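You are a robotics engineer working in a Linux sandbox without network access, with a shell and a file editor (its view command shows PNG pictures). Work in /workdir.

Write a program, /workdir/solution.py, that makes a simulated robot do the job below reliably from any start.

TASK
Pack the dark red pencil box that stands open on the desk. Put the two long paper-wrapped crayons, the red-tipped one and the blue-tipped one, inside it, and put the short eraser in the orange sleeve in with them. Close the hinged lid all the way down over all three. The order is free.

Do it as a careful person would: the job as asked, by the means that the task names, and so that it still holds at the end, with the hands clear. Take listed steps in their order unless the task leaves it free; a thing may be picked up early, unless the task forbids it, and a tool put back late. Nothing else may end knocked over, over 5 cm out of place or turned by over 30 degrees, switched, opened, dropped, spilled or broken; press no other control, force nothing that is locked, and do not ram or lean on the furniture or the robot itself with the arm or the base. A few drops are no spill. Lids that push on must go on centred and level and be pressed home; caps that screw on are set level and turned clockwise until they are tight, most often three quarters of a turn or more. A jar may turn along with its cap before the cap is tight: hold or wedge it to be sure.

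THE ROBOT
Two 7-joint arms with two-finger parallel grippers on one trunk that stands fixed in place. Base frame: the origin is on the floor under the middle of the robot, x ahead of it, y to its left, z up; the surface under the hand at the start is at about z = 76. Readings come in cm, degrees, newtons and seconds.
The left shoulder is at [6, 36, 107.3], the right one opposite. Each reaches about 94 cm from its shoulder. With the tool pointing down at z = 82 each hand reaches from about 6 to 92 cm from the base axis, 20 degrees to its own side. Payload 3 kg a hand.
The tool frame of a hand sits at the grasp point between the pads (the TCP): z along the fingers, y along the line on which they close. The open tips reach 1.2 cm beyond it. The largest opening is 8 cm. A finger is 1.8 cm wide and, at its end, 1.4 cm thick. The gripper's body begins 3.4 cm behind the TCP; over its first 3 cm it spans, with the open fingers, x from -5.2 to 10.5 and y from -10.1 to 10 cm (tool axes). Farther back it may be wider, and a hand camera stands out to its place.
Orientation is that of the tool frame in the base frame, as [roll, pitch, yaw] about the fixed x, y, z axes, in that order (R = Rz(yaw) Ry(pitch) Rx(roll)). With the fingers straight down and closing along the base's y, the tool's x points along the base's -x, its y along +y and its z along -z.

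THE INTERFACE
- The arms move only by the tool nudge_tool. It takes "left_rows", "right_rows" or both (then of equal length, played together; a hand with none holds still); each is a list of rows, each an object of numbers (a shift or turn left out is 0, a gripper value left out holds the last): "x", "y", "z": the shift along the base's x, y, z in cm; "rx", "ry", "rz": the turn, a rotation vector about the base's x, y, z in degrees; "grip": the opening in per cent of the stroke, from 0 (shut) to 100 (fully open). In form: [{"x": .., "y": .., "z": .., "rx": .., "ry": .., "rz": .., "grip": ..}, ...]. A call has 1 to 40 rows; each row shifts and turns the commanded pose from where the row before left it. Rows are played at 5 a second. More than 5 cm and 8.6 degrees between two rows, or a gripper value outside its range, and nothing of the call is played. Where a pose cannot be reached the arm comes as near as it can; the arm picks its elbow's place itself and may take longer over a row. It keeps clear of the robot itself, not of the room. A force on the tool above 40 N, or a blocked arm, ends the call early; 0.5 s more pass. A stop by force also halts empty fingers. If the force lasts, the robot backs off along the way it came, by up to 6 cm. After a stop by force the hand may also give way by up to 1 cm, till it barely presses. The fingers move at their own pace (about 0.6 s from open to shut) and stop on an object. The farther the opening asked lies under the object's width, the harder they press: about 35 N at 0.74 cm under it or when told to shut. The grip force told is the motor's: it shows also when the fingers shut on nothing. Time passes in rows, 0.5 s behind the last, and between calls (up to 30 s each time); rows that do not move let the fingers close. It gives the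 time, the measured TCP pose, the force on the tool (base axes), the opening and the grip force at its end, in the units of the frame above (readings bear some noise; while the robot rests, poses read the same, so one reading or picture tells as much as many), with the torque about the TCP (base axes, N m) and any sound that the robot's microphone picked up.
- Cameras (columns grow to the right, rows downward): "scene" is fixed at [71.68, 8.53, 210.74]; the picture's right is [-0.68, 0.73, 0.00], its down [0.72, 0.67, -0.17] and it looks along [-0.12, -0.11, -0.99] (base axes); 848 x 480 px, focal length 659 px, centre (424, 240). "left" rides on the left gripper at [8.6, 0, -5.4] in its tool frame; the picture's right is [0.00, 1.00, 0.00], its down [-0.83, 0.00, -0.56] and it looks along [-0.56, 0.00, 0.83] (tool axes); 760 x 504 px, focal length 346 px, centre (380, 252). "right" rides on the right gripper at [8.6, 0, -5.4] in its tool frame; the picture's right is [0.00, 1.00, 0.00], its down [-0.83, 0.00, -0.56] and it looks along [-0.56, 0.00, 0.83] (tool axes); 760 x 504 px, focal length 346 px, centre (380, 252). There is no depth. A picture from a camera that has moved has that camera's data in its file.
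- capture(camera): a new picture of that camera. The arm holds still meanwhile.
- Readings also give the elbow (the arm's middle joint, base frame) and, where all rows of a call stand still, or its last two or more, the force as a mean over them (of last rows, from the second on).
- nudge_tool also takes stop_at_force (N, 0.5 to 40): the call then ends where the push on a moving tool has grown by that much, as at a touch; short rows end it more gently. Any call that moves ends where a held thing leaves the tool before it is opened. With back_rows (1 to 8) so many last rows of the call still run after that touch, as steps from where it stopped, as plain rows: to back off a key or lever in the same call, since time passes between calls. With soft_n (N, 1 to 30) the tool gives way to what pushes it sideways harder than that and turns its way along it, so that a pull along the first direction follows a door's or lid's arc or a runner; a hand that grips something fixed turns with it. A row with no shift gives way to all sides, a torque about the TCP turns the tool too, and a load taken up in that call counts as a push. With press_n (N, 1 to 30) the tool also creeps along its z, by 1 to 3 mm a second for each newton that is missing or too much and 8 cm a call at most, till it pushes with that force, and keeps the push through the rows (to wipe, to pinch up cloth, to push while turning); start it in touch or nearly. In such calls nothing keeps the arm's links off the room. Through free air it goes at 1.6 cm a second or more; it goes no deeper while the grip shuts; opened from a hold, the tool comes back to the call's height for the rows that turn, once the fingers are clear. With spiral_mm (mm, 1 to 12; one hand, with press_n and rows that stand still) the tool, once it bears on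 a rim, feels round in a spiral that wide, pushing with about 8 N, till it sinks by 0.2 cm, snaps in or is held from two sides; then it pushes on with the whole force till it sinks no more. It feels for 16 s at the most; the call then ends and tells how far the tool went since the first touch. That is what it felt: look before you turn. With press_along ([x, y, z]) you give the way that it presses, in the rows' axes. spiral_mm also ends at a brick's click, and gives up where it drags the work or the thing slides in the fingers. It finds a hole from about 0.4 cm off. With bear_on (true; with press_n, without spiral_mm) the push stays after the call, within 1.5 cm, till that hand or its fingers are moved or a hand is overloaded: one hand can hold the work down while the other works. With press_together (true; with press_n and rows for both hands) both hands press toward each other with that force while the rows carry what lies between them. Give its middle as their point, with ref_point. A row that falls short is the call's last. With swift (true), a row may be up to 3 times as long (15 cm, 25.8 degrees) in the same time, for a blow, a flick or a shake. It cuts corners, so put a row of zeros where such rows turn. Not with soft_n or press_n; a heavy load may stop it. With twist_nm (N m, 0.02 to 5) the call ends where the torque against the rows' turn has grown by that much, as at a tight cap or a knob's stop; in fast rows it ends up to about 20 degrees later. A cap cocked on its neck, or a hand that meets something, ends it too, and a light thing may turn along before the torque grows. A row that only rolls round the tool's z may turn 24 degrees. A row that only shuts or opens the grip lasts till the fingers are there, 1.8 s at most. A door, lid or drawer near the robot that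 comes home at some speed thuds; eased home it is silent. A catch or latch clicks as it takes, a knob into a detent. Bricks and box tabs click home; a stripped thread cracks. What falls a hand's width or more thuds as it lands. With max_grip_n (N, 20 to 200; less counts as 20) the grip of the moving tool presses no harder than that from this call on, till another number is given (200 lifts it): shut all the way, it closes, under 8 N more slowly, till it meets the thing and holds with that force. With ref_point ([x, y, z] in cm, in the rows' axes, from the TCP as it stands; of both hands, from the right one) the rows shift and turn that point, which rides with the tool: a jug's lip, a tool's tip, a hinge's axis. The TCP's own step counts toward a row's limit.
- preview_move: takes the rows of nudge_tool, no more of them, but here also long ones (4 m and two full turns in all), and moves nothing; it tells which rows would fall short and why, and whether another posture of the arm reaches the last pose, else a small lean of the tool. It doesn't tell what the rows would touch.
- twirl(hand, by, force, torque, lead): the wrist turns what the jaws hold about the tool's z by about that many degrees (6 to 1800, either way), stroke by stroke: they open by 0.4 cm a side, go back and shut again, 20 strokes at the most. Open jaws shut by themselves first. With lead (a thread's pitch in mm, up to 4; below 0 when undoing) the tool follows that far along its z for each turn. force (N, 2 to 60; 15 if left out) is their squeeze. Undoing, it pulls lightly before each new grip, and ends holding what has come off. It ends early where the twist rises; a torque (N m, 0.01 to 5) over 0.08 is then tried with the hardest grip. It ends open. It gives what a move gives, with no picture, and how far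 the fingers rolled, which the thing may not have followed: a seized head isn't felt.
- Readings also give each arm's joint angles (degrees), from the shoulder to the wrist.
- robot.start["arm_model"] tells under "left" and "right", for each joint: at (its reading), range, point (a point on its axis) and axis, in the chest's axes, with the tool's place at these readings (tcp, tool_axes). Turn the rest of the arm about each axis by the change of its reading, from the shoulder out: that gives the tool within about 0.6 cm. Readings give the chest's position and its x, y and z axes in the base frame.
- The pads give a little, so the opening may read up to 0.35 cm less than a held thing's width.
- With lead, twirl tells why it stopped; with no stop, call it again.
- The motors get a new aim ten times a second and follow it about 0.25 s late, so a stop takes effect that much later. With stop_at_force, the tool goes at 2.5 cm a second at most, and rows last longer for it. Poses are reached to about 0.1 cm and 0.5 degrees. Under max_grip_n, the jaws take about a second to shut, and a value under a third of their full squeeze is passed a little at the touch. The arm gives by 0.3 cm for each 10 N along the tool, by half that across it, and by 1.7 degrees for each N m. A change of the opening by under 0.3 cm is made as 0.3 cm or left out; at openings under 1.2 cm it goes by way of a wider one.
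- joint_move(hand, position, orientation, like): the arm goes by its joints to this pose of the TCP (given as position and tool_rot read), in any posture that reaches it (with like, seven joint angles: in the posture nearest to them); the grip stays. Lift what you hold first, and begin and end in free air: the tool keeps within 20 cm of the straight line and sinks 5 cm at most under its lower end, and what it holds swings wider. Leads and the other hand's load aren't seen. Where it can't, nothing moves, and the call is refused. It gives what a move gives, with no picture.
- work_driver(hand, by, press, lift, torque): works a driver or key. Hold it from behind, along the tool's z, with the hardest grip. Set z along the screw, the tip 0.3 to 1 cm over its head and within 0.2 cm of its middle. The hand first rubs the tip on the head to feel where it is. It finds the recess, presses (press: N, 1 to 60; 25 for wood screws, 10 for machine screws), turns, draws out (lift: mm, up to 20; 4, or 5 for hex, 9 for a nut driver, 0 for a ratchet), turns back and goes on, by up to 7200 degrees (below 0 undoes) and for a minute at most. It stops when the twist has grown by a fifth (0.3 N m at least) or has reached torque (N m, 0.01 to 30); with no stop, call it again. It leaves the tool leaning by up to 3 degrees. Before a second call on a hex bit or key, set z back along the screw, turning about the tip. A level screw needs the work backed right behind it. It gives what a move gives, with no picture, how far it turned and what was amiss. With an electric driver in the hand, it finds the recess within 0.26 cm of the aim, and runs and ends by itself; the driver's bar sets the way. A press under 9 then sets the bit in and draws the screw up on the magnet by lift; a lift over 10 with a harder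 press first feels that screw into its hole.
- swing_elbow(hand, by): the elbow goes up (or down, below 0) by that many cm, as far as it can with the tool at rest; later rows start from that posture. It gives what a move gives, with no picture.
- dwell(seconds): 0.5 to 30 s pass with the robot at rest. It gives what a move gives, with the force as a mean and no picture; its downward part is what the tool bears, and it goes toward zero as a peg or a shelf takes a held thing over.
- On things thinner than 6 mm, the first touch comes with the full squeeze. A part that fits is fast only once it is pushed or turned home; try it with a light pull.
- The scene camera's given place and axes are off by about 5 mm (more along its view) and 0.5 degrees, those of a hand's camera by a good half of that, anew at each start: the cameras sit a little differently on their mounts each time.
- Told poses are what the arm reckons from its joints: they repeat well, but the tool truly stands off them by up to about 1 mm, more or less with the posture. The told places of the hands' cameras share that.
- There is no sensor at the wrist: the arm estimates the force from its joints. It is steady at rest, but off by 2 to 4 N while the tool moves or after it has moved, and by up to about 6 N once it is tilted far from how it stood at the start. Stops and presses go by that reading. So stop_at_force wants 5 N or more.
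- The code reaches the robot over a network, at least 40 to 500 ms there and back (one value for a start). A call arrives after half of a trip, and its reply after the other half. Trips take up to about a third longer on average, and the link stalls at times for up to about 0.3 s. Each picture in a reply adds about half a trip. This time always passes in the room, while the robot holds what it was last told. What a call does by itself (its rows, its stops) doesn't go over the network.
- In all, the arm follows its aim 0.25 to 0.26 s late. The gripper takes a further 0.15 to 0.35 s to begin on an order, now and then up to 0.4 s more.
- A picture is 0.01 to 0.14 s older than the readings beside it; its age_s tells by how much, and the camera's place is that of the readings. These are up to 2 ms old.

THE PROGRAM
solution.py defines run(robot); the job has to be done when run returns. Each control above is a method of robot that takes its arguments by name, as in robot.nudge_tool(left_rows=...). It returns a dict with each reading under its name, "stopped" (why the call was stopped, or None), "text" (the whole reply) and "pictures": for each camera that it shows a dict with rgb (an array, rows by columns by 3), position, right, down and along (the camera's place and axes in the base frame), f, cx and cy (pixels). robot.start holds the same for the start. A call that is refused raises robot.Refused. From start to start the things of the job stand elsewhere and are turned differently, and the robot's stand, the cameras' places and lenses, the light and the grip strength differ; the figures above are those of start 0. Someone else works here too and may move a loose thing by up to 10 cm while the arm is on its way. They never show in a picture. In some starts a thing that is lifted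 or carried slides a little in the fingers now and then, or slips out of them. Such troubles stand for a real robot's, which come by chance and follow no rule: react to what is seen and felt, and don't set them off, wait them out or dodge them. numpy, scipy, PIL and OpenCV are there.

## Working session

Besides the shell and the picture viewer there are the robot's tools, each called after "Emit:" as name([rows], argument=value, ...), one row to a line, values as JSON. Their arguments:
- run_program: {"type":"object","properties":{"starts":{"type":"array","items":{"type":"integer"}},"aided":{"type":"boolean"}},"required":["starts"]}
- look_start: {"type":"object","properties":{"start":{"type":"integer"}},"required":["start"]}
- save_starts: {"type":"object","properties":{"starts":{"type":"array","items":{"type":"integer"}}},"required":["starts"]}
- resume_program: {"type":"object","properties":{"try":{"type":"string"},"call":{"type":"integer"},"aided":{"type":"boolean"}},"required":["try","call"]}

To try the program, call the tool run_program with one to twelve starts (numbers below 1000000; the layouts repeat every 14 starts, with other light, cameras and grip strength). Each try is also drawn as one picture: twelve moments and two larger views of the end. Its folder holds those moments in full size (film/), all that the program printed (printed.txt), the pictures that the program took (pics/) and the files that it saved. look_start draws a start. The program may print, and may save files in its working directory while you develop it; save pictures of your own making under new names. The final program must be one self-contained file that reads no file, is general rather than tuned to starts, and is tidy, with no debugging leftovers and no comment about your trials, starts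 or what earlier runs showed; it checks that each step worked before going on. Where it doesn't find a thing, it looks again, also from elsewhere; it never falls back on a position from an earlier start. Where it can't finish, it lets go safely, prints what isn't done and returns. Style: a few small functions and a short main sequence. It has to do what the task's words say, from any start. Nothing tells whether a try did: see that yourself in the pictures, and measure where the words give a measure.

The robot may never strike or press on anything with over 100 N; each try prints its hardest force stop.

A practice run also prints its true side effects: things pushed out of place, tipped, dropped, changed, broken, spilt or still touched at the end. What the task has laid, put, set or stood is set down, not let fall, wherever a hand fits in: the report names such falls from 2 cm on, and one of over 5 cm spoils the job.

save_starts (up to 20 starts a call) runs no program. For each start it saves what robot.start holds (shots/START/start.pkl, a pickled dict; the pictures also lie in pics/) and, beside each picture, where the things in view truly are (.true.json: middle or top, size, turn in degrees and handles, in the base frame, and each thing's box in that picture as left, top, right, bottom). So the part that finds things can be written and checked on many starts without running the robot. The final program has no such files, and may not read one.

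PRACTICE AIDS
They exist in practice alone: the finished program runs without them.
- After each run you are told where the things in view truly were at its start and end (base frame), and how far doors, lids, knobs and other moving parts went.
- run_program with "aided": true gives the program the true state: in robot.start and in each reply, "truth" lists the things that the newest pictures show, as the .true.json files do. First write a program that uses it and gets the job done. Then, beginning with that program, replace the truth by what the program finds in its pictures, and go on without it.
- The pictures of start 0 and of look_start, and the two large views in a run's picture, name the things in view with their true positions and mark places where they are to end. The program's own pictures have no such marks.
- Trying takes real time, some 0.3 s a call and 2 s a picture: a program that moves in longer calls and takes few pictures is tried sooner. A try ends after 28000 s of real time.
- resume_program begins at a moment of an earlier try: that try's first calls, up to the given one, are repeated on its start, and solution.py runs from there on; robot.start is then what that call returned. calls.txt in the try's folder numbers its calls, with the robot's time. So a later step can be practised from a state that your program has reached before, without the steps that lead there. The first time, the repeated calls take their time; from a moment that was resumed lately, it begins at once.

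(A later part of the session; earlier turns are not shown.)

View /workdir/pics/scenes0.png

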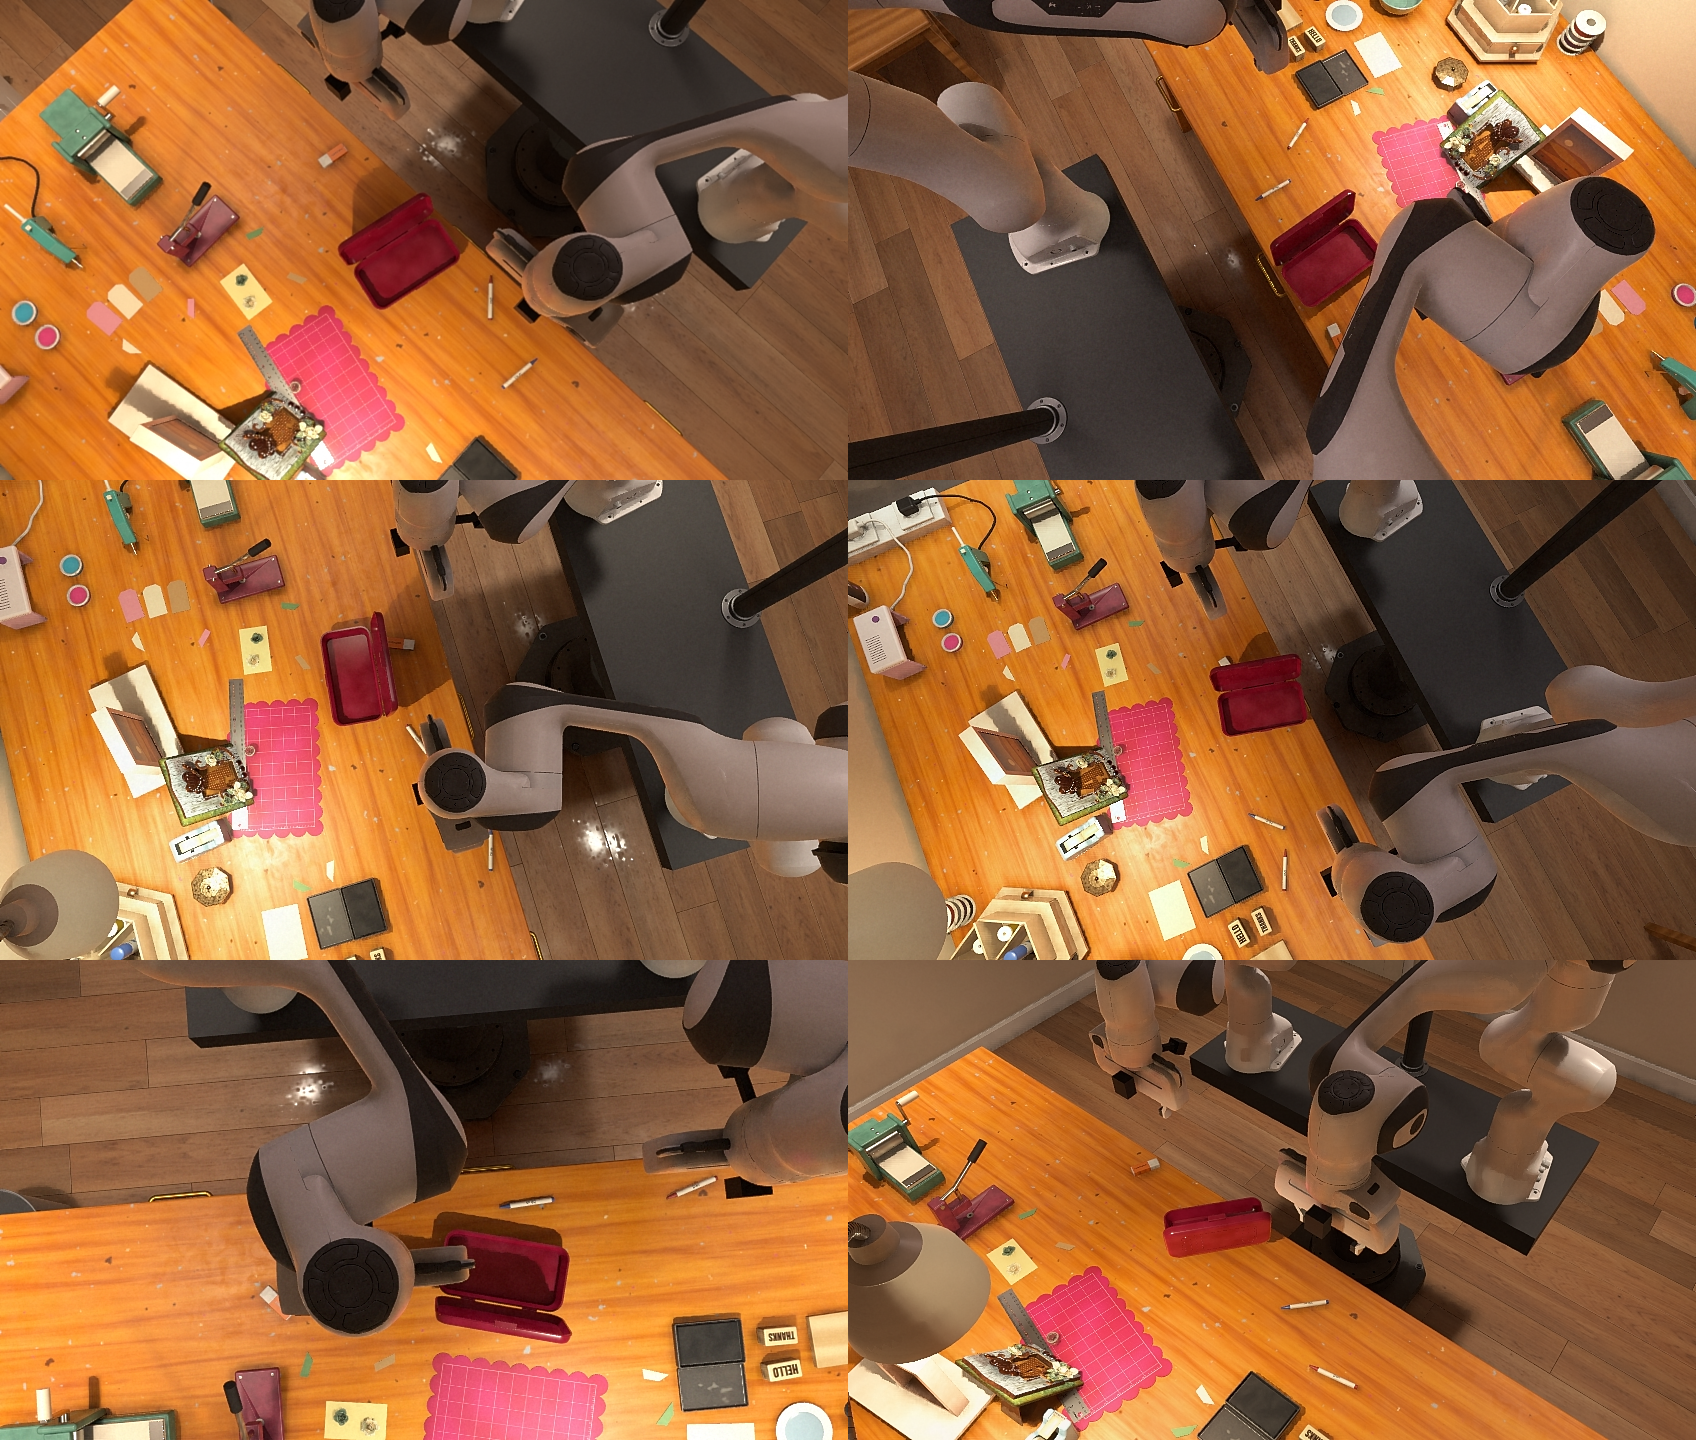

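View /workdir/pics/scenes6.png

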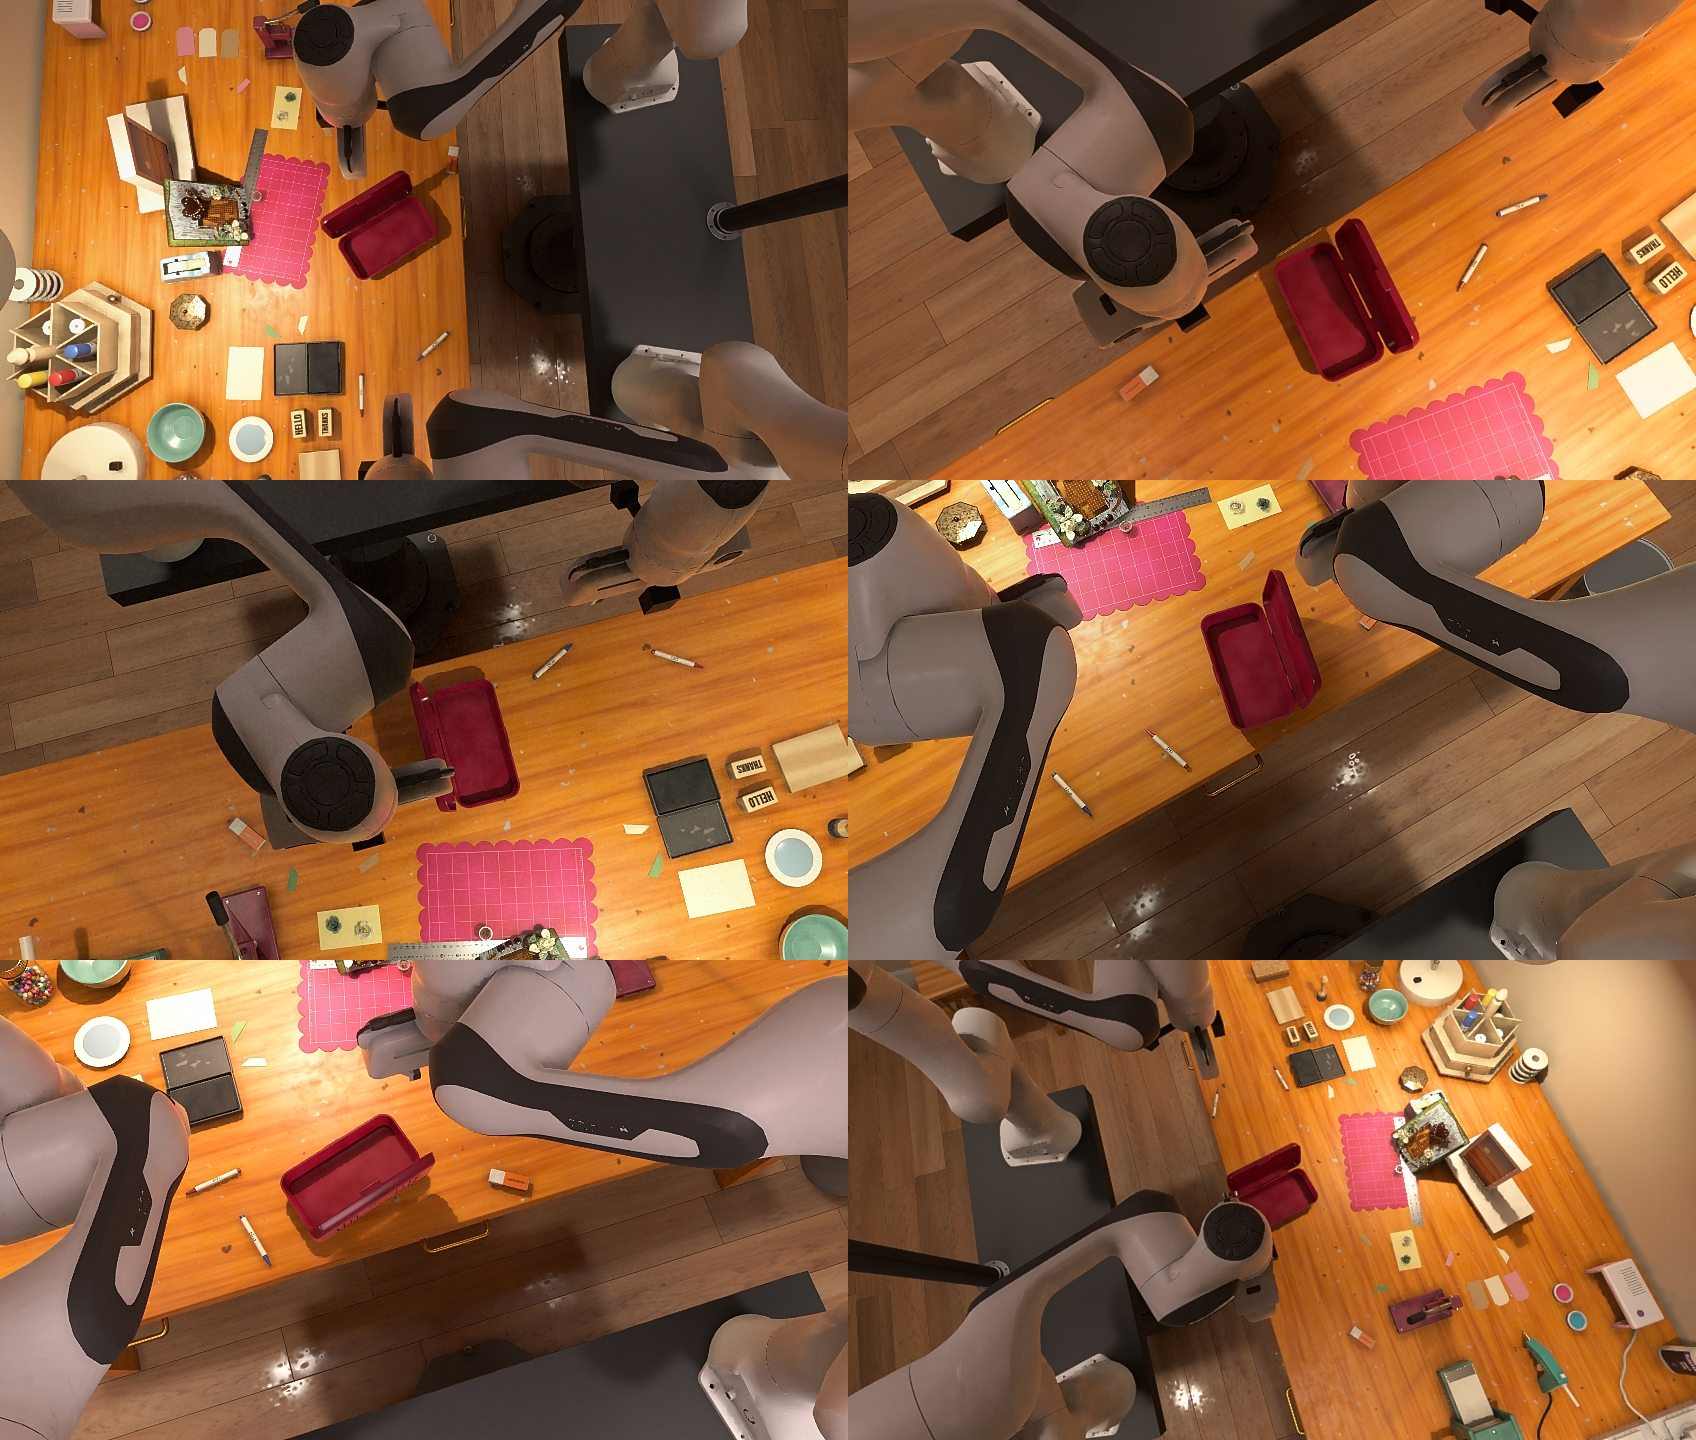

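```bash
cd /workdir; python3 -c "
import pickle,json,numpy as np,cv2
ims=[]
for i in [1,2,3]:
    s=pickle.load(open(f'shots/{i}/start.pkl','rb'))
    ims.append(np.hstack([s['pictures']['right']['rgb'],s['pictures']['left']['rgb']]))
cv2.imwrite(f'pics/hands.png',np.vstack(ims)[...,::-1])
"
```

```text
(no output)
```

View /workdir/pics/hands.png

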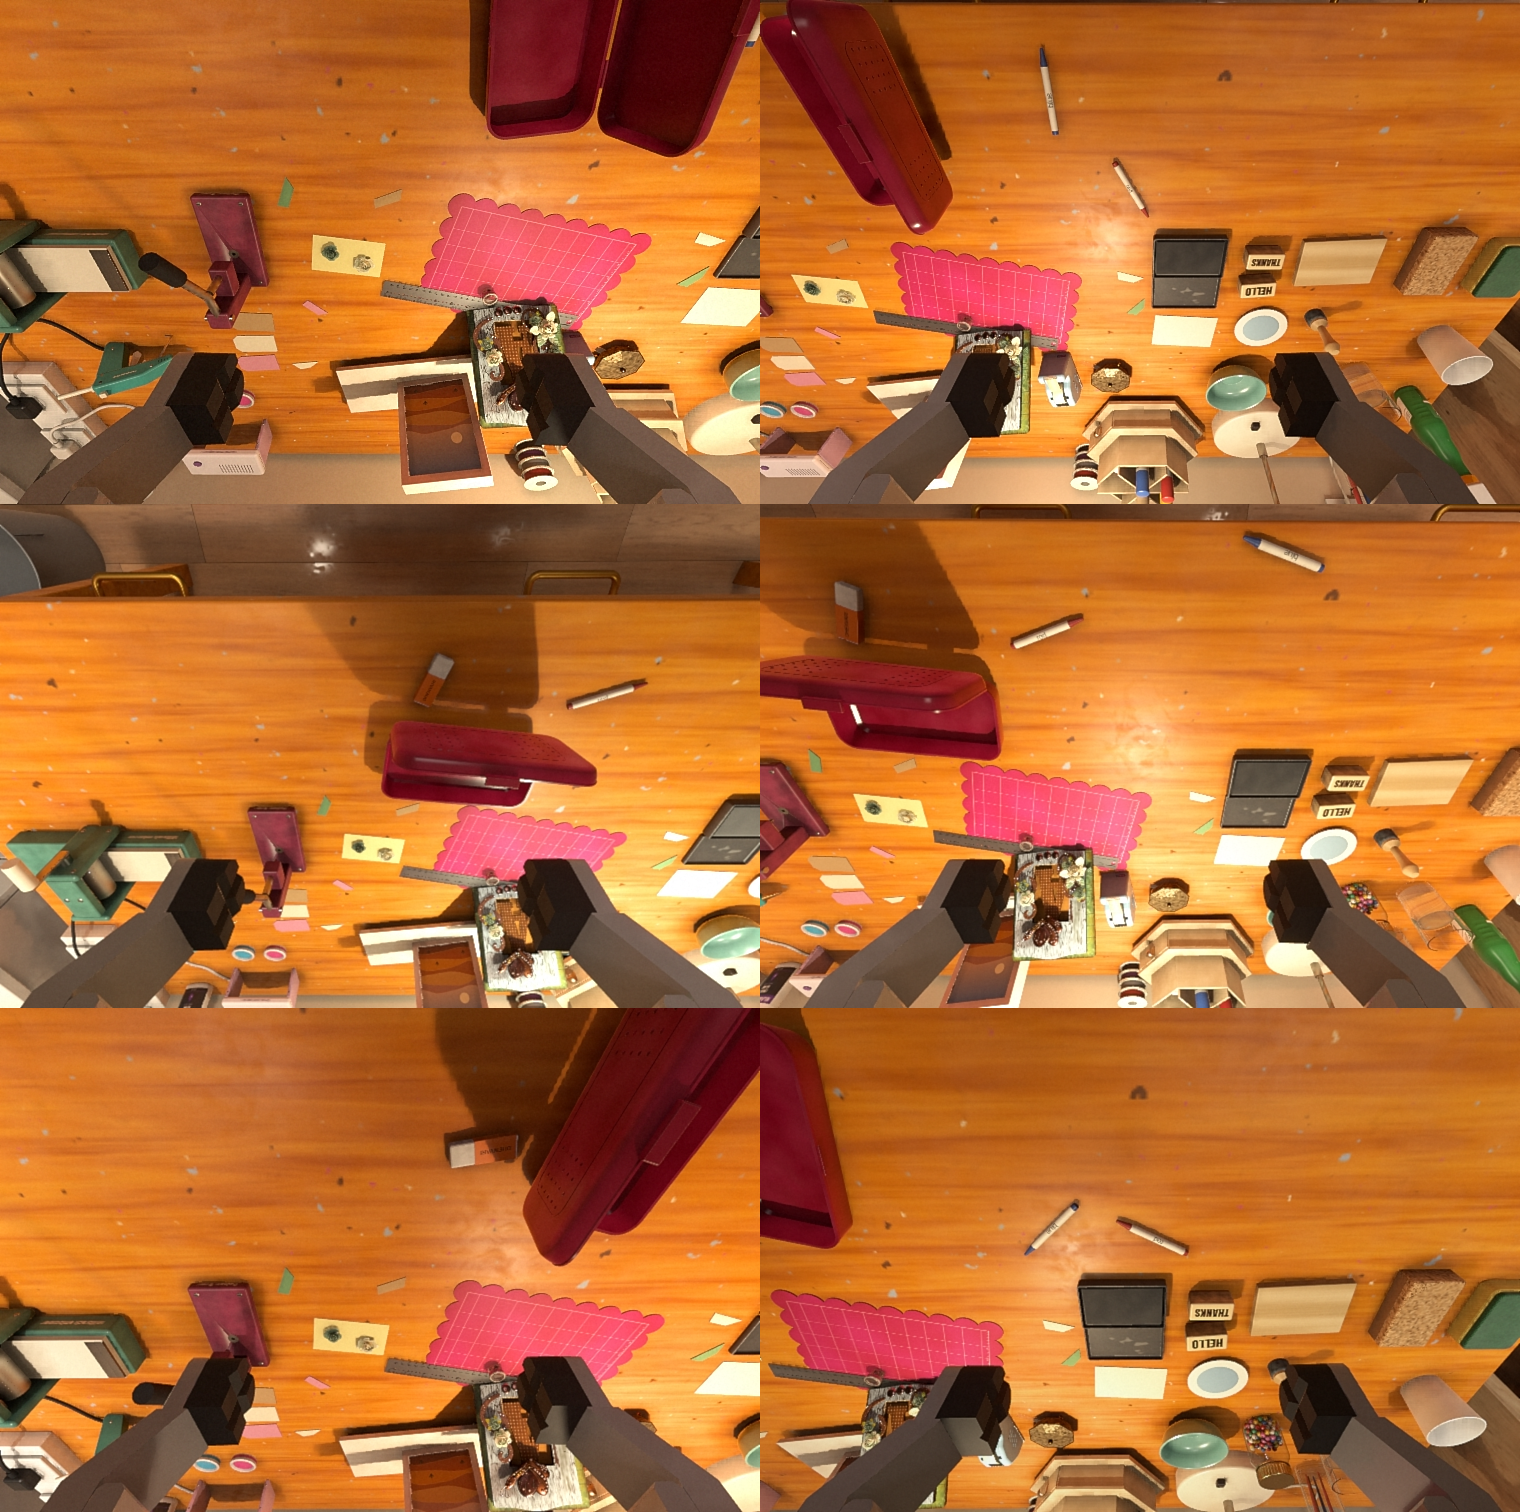

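```bash
mkdir -p /workdir/dev; cd /workdir; cat > dev/base.py <<'EOF'
import pickle
import numpy as np
from scipy.spatial.transform import Rotation as Rot
DOWN = np.diag([-1.0, 1.0, -1.0])
def rz(a): return Rot.from_euler('z', a, degrees=True).as_matrix()
def ry(a): return Rot.from_euler('y', a, degrees=True).as_matrix()
def rx(a): return Rot.from_euler('x', a, degrees=True).as_matrix()
def tool(yaw, pitch=0, roll=0): return rz(yaw) @ DOWN @ ry(pitch) @ rx(roll)
class B:
    def __init__(s, robot):
        s.r = robot; s.st = dict(robot.start); s.pics = []
    def upd(s, rep):
        s.st.update(rep); return rep
    def pose(s, h):
        return np.array(s.st[h+'_position']), Rot.from_euler('xyz', s.st[h+'_tool_rot'], degrees=True).as_matrix()
    def go(s, h, p, R=None, grip=None, step=4.0, via=None, **kw):
        p0, R0 = s.pose(h)
        R = R0 if R is None else R
        rv = Rot.from_matrix(R @ R0.T).as_rotvec(degrees=True)
        d = np.array(p, float) - p0
        n = int(max(1, np.ceil(np.linalg.norm(d)/step), np.ceil(np.linalg.norm(rv)/8)))
        row = dict(zip(['x','y','z','rx','ry','rz'], map(float, np.r_[d, rv]/n)))
        if grip is not None: row['grip'] = grip
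        while n > 0:
            rep = s.upd(s.r.nudge_tool(**{h+'_rows': [row]*min(n, 40)}, **kw)); n -= 40
        p1, R1 = s.pose(h)
        print(h, 'to', np.round(p, 2), 'err', np.round(p1-p, 2), round(np.degrees(Rot.from_matrix(R @ R1.T).magnitude()), 1), rep['stopped'], 'F', rep[h+'_contact_force'], 'q', rep[h+'_joint angles'], list(rep.get('pictures', {})))
        return rep
    def cap(s, c):
        rep = s.upd(s.r.capture(camera=c))
        pic = dict(rep['pictures'][c]); pic['cam'] = c
        pic['state'] = {k: v for k, v in s.st.items() if k not in ('pictures', 'text', 'arm_model')}
        s.pics.append(pic)
        return pic
    def save(s):
        pickle.dump(s.pics, open('shots.pkl', 'wb'))
EOF
cat > dev/e1.py <<'EOF'
def run(robot):
    b = B(robot)
    T = {t['name']: t for t in robot.start['truth']} if isinstance(robot.start['truth'], list) else robot.start['truth']
    print(robot.start['truth'])
    c = np.array([61.6, -5.4, 0]); yaw = 166 + 90 - 360
    f = rz(yaw)[:, 0]
    b.go('right', [45, -45, 105])
    r = b.go('left', c - 6*f + [0, 0, 100], tool(yaw)); print(r['text']); print(r.keys())
    b.cap('left'); b.cap('scene')
    b.go('left', c - 3*f + [0, 0, 90], tool(yaw)); b.cap('left')
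    b.go('left', c - 8*f + [0, 0, 88], tool(yaw, -15)); b.cap('left')
    b.go('left', c - 2*f + [0, 0, 97], tool(yaw, 25)); b.cap('left')
    b.go('left', [60, 10, 105], tool(0))
    b.go('left', [52, -7, 98], tool(-14)); b.cap('left')
    b.go('left', [56, 10, 108], tool(0), grip=30)
    b.go('right', [56, -28, 110], tool(90, -45)); b.cap('right')
    b.go('left', [56, 5, 108], tool(-90)); b.cap('right')
    b.go('left', [56, 5, 108], tool(-180)); b.cap('right')
    b.go('left', [56, 5, 108], tool(-180), grip=100); b.cap('right')
    b.go('left', [56, 5, 108], tool(-90)); b.cap('right'); b.cap('scene')
    b.save()
EOF
cat dev/base.py dev/e1.py > solution.py
```

```text
(no output)
```

Emit:
run_program(starts=[0], aided=true)

```text
start 0: the program ran to its end; ended at 44 s after 25 calls; force stops 0; side effects: none; picture: runs/002_start0/film.png
truly, at the start (base frame, cm): crayon middle [54.8, 11.3, 76.4], turned -139.0 degrees; pencil box middle [61.6, -5.4, 77.7], turned 166.0 degrees; crayon middle [61.9, 25.7, 76.4], turned 172.0 degrees; eraser middle [55.5, -32.8, 76.6], turned -11.0 degrees; pencil box lid middle [59.8, -13.0, 84.7], turned to 100.0 degrees (shut 0.0, open 100.0); hole press lever middle [81.6, -41.0, 89.5], turned to -0.0 degrees (shut 0.0, open 30.0); chipboard scrap middle [78.2, -32.9, 76.1], turned -20.0 degrees
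truly, at the end (base frame, cm): crayon middle [54.8, 11.3, 76.4], turned -139.0 degrees; pencil box middle [61.6, -5.4, 77.7], turned 166.0 degrees; crayon middle [61.9, 25.7, 76.4], turned 172.0 degrees; eraser middle [55.5, -32.8, 76.6], turned -11.0 degrees; pencil box lid middle [59.8, -13.0, 84.7], turned to 100.0 degrees (shut 0.0, open 100.0); hole press lever middle [81.6, -41.0, 89.5], turned to -0.0 degrees (shut 0.0, open 30.0); chipboard scrap middle [78.2, -32.9, 76.1], turned -20.0 degrees; chipboard scrap middle [79.0, -20.1, 76.1], turned -65.0 degrees; hole press pin middle [86.5, -41.0, 83.0], slid to -0.0 (shut 0.0, open 2.2); middle desk drawer middle [68.1, 0.0, 65.3], slid to 0.0 (shut 0.0, open 32.0)
truly, parts that move: pencil box lid turns from 0 (shut) to 100 (open) degrees: 100 at the start, 100 to 100 on the way, 100 at the end; hole press lever turns from 0 (shut) to 30 (open) degrees: -0 at the start, -0 to -0 on the way, -0 at the end; middle desk drawer slides from 0 (shut) to 320 (open) mm: 0 at the start, 0 to 0 on the way, 0 at the end; hole press pin slides from 0 (shut) to 22 (open) mm: -0 at the start, -0 to -0 on the way, -0 at the end
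-2.8, 1.3, 1.3]
left_wrist_torque: [-0.25, -0.29, -0.11]
left_finger_gap: 8.0
left_gripper_force: 0.1
left_joint angles: [19.6, 26.0, 14.6, 93.8, -7.1, 61.3, -67.8]
left_elbow: [25.11, 27.0, 132.2]
right_position: [45.0, -45.01, 105.05]
right_tool_rot: [180.0, 0.1, -180.0]
right_contact_force: [-0.2, -0.5, -0.1]
right_wrist_torque: [0.3, 0.1, 0.32]
right_finger_gap: 8.0
right_gripper_force: 0.0
right_joint angles: [-4.0, -24.7, -8.6, 147.1, -4.3, 57.4, -9.5]
right_elbow: [0.1, -36.8, 139.42]
left joints allow a turn about the tool's z of: [150.0, -200.0]
chest position: [-0.01, 0.02, 107.29]
chest axes: [[1.0, 0.0, 0.0001], [0.0, 1.0, -0.0001], [-0.0001, 0.0001, 1.0]]
dict_keys(['stopped', 'text', 'time', 'left_position', 'left_tool_rot', 'left_contact_force', 'left_wrist_torque', 'left_finger_gap', 'left_gripper_force', 'left_joint angles', 'left_elbow', 'right_position', 'right_tool_rot', 'right_contact_force', 'right_wrist_torque', 'right_finger_gap', 'right_gripper_force', 'right_joint angles', 'right_elbow', "left joints allow a turn about the tool's z of", 'chest position', 'chest axes', 'truth', 'pictures'])
left to [62.33 -2.49 90.  ] err [-0.04  0.01  0.  ] 0.3 None F [0.6, 0.6, 1.5] q [22.7, 34.9, 13.7, 95.5, -10.3, 50.7, -63.3] []
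left to [63.54  2.36 88.  ] err [-0.04 -0.09 -0.11] 0.1 None F [0.6, 1.7, 0.7] q [8.0, 34.6, 22.0, 103.5, 3.8, 40.8, -80.9] []
left to [62.08 -3.46 97.  ] err [-0.02  0.08  0.09] 0.2 None F [1.3, -0.5, 1.0] q [35.5, 37.0, 7.4, 79.5, -27.1, 77.7, -52.8] []
left to [ 60  10 105] err [-0.05  0.1  -0.08] 0.5 None F [0.6, 1.1, -0.6] q [27.9, 9.6, -2.5, 109.6, 1.0, 60.7, 25.1] []
left to [52 -7 98] err [ 0.02 -0.04 -0.01] 0.5 None F [0.8, 0.7, -0.6] q [37.9, 19.5, 5.8, 106.1, -2.8, 54.8, 30.8] []
left to [ 56  10 108] err [-0.02  0.08  0.04] 0.2 None F [0.1, -0.5, -0.7] q [28.1, 2.1, -0.7, 114.6, 0.0, 63.1, 27.4] []
right to [ 56 -28 110] err [-0.06 -0.01  0.  ] 0.2 None F [-0.5, -2.2, 1.4] q [32.0, -7.5, -35.8, 126.7, 43.7, 69.6, -113.3] []
left to [ 56   5 108] err [ 0.09 -0.01 -0.08] 0.2 None F [0.3, 0.7, -0.4] q [26.9, 6.8, 5.0, 108.7, -0.7, 64.6, -57.9] []
left to [ 56   5 108] err [-0.02  0.01  0.04] 0.4 None F [-0.9, 1.3, -1.1] q [22.1, 6.9, 10.2, 108.5, -1.4, 65.2, -147.2] []
left to [ 56   5 108] err [-0.01  0.01  0.07] 0.3 None F [0.3, -0.2, 0.4] q [22.0, 6.6, 10.2, 108.8, -1.2, 64.6, -147.1] []
left to [ 56   5 108] err [-0.01 -0.02 -0.08] 0.4 None F [0.9, 0.6, 1.3] q [25.3, 6.7, 6.9, 108.9, -1.3, 64.5, -57.2] []
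```

```bash
cd /workdir; ls runs/002_start0 runs/002_start0/*/ | head -70; python3 -c "
import pickle,numpy as np,cv2
P=pickle.load(open('runs/002_start0/shots.pkl','rb'))
print([p['cam'] for p in P])
L=[p['rgb'] for p in P if p['cam']=='left']
cv2.imwrite('pics/a.png',np.vstack([np.hstack(L[1:3]),np.hstack(L[3:5])])[...,::-1])
L=[p['rgb'] for p in P if p['cam']=='right']
cv2.imwrite('pics/b.png',np.vstack([np.hstack(L[0:2]),np.hstack(L[2:4])])[...,::-1])
"
```

```text
runs/002_start0:
calls.txt
film
film.png
pics
printed.txt
shots.pkl
solution.py

runs/002_start0/film/:
00_0s.png
01_5s.png
02_6s.png
03_6s.png
04_15s.png
05_21s.png
06_28s.png
07_36s.png
08_42s.png
09_42s.png
10_43s.png
11_44s.png

runs/002_start0/pics/:
000_left.json
000_left.png
000_right.json
000_right.png
000_scene.json
000_scene.png
004_left.json
004_left.png
005_scene.json
005_scene.png
007_left.json
007_left.png
009_left.json
009_left.png
012_left.json
012_left.png
016_left.json
016_left.png
020_right.json
020_right.png
022_right.json
022_right.png
025_right.json
025_right.png
027_right.json
027_right.png
030_right.json
030_right.png
031_scene.json
031_scene.png
['left', 'scene', 'left', 'left', 'left', 'left', 'right', 'right', 'right', 'right', 'right', 'scene']
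```

View /workdir/pics/a.png

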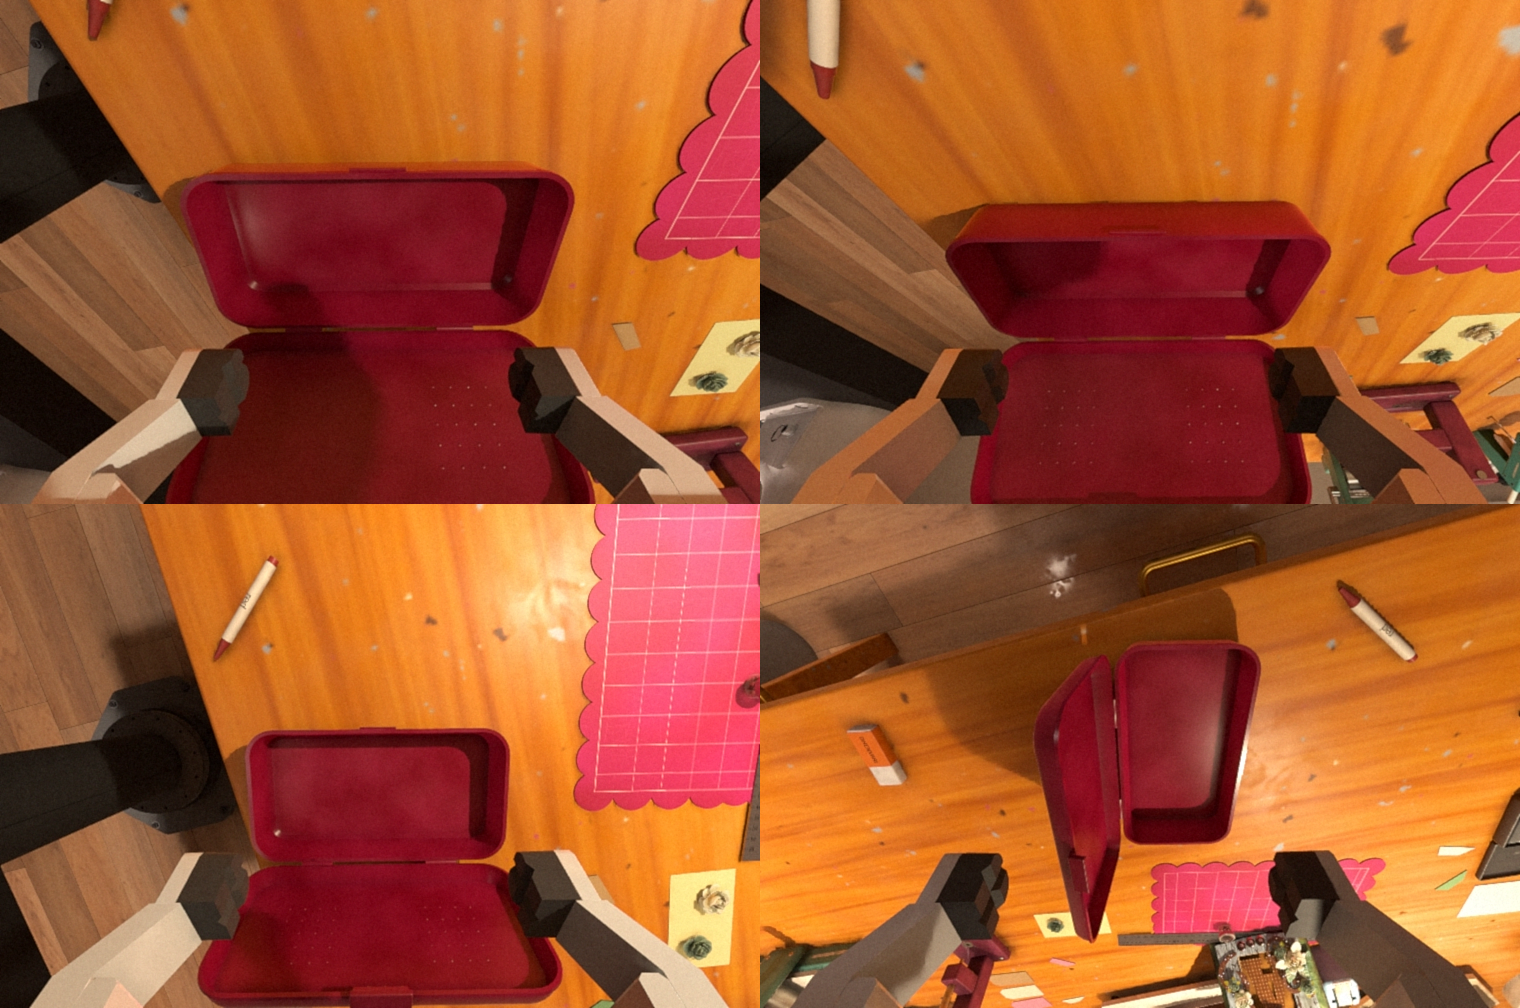

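View /workdir/pics/b.png

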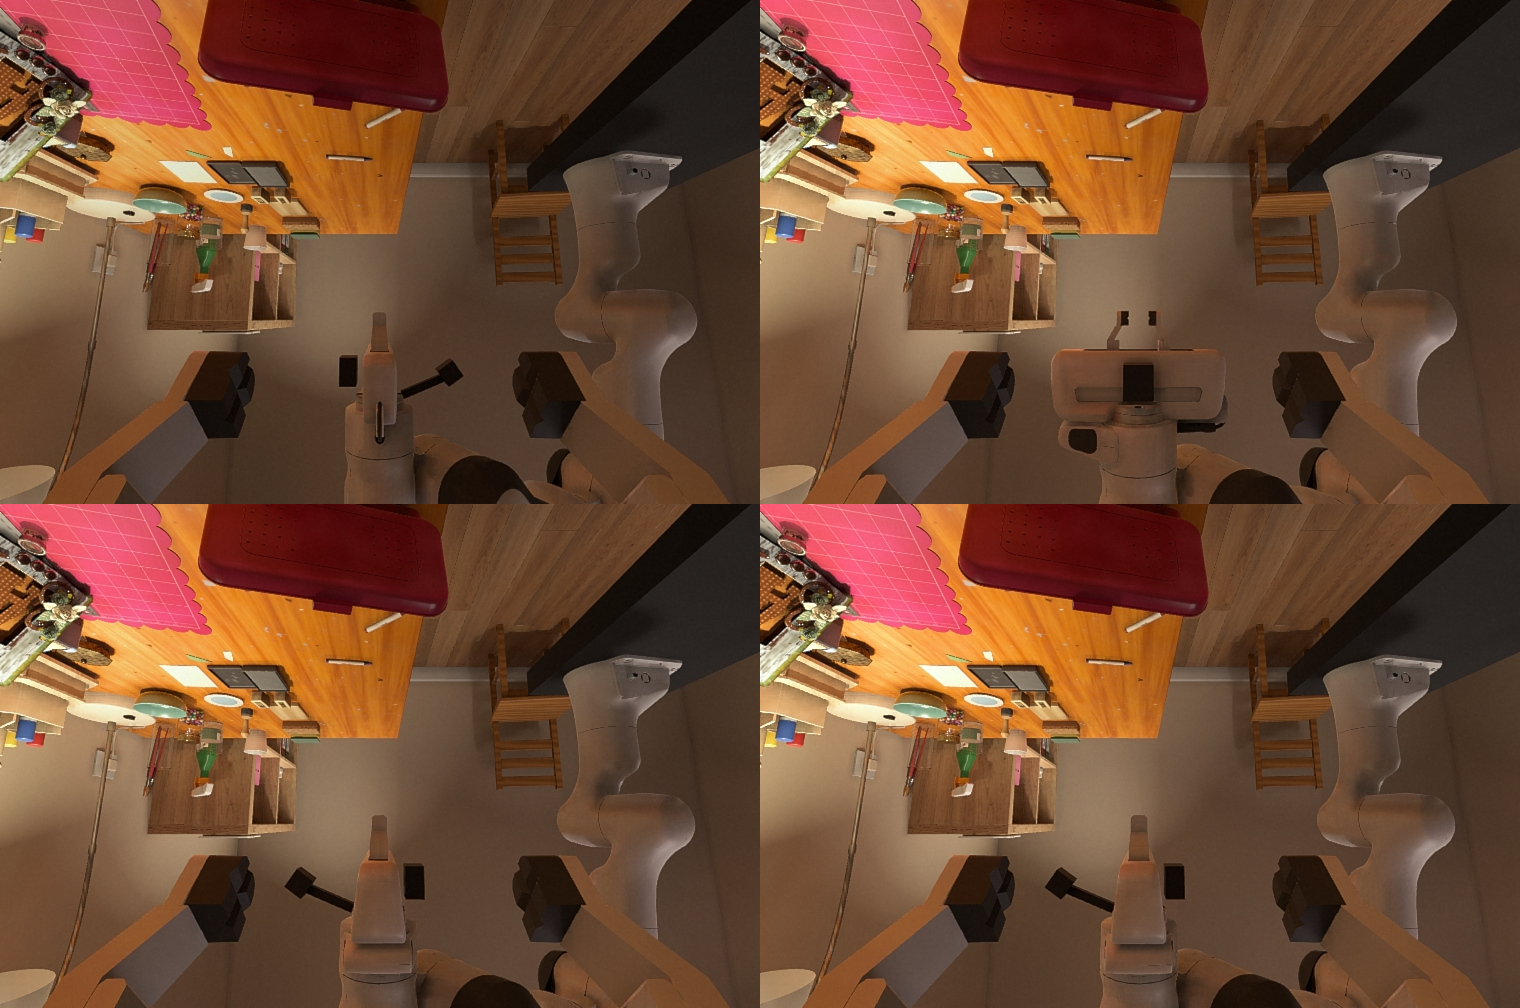

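```bash
cd /workdir; cat > dev/vis.py <<'EOF'
import pickle,numpy as np,cv2
from scipy.spatial.transform import Rotation as Rot
def proj(pic,P):
    d=np.asarray(P,float)-pic['position']
    z=d@pic['along']
    return np.stack([pic['cx']+pic['f']*(d@pic['right'])/z,pic['cy']+pic['f']*(d@pic['down'])/z],-1)
def rect(pic,o,a,b,ar,br,s=25,gamma=1.0,grid=1):
    A,Bb=np.meshgrid(np.arange(ar[0],ar[1],1/s),np.arange(br[0],br[1],1/s))
    uv=proj(pic,o+A[...,None]*a+Bb[...,None]*b).astype(np.float32)-0.5
    im=cv2.remap(pic['rgb'],uv[...,0],uv[...,1],cv2.INTER_CUBIC)
    im=(255*(im/255.)**gamma).astype(np.uint8)
    g=im.copy()
    for x in range(int(np.ceil(ar[0])),int(ar[1])+1,grid):
        cv2.line(g,(int((x-ar[0])*s),0),(int((x-ar[0])*s),9999),(0,255,255) if x%5==0 else (0,160,0),1)
        if x%5==0: cv2.putText(im,str(x),(int((x-ar[0])*s),12),0,.5,(255,255,0),1);cv2.putText(g,str(x),(int((x-ar[0])*s),12),0,.5,(255,255,0),1)
    for x in range(int(np.ceil(br[0])),int(br[1])+1,grid):
        cv2.line(g,(0,int((x-br[0])*s)),(9999,int((x-br[0])*s)),(0,255,255) if x%5==0 else (0,160,0),1)
        if x%5==0: cv2.putText(im,str(x),(0,int((x-br[0])*s)),0,.5,(255,255,0),1);cv2.putText(g,str(x),(0,int((x-br[0])*s)),0,.5,(255,255,0),1)
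    return cv2.addWeighted(im,.65,g,.35,0)
def save(n,im): cv2.imwrite('/workdir/pics/'+n+'.png',im[...,::-1])
EOF
python3 -c "
import sys; sys.path.insert(0,'dev')
from vis import *
P=pickle.load(open('runs/002_start0/shots.pkl','rb'))
R=[p for p in P if p['cam']=='right']
out=[]
for p,ax in [(R[2],0),(R[1],1)]:
    st=p['state']; o=np.array(st['left_position']); M=Rot.from_euler('xyz',st['left_tool_rot'],degrees=True).as_matrix()
    print(M.T@(p['position']-o), st['left_finger_gap'])
    out.append(rect(p,o,M[:,ax],M[:,2],(-13,13),(-20,3),s=30,gamma=.5))
save('a',np.hstack(out))
"
```

```text
[2.16228746e-02 4.29310341e+01 8.51068561e-02] 2.42
[-42.91031899   0.0597844    0.11510758] 2.42
```

View /workdir/pics/a.png

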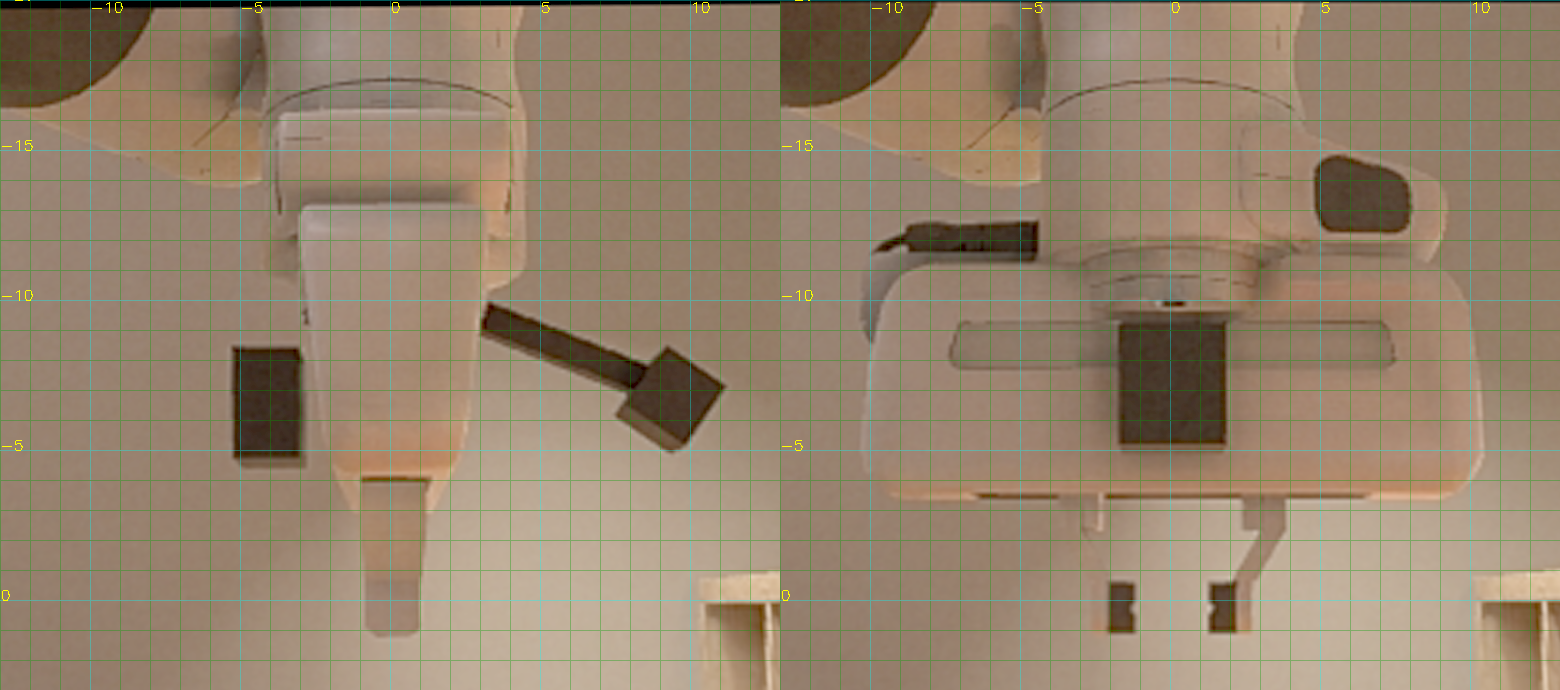

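```bash
cd /workdir; python3 -c "
import sys; sys.path.insert(0,'dev')
from vis import *
P=pickle.load(open('runs/002_start0/shots.pkl','rb'))
L=[p for p in P if p['cam']=='left']
a=np.radians(166); ex=np.array([np.cos(a),np.sin(a),0]); ey=np.array([-np.sin(a),np.cos(a),0]); ez=np.array([0,0,1.])
c=np.array([61.6,-5.4,76])
h=c+5.55*ey+3.4*ez; t=np.radians(100); lu=-np.cos(t)*ey+np.sin(t)*ez
A=rect(L[1],c+3.4*ez,ex,ey,(-12,12),(-7,7),s=32,gamma=.6)
Bq=rect(L[1],c+.2*ez,ex,ey,(-12,12),(-7,7),s=32,gamma=.6)
C=rect(L[3],h,ex,lu,(-12,12),(-1,13),s=32,gamma=.6)
R=[p for p in P if p['cam']=='right']
n=np.sin(t)*ey+np.cos(t)*ez
D=rect(L[2],c-5.2*ey,ex,-ez,(-12,12),(-8,6),s=32,gamma=.6)
save('a',np.vstack([np.hstack([A,Bq]),np.hstack([C,D])]))
"
```

```text
(no output)
```

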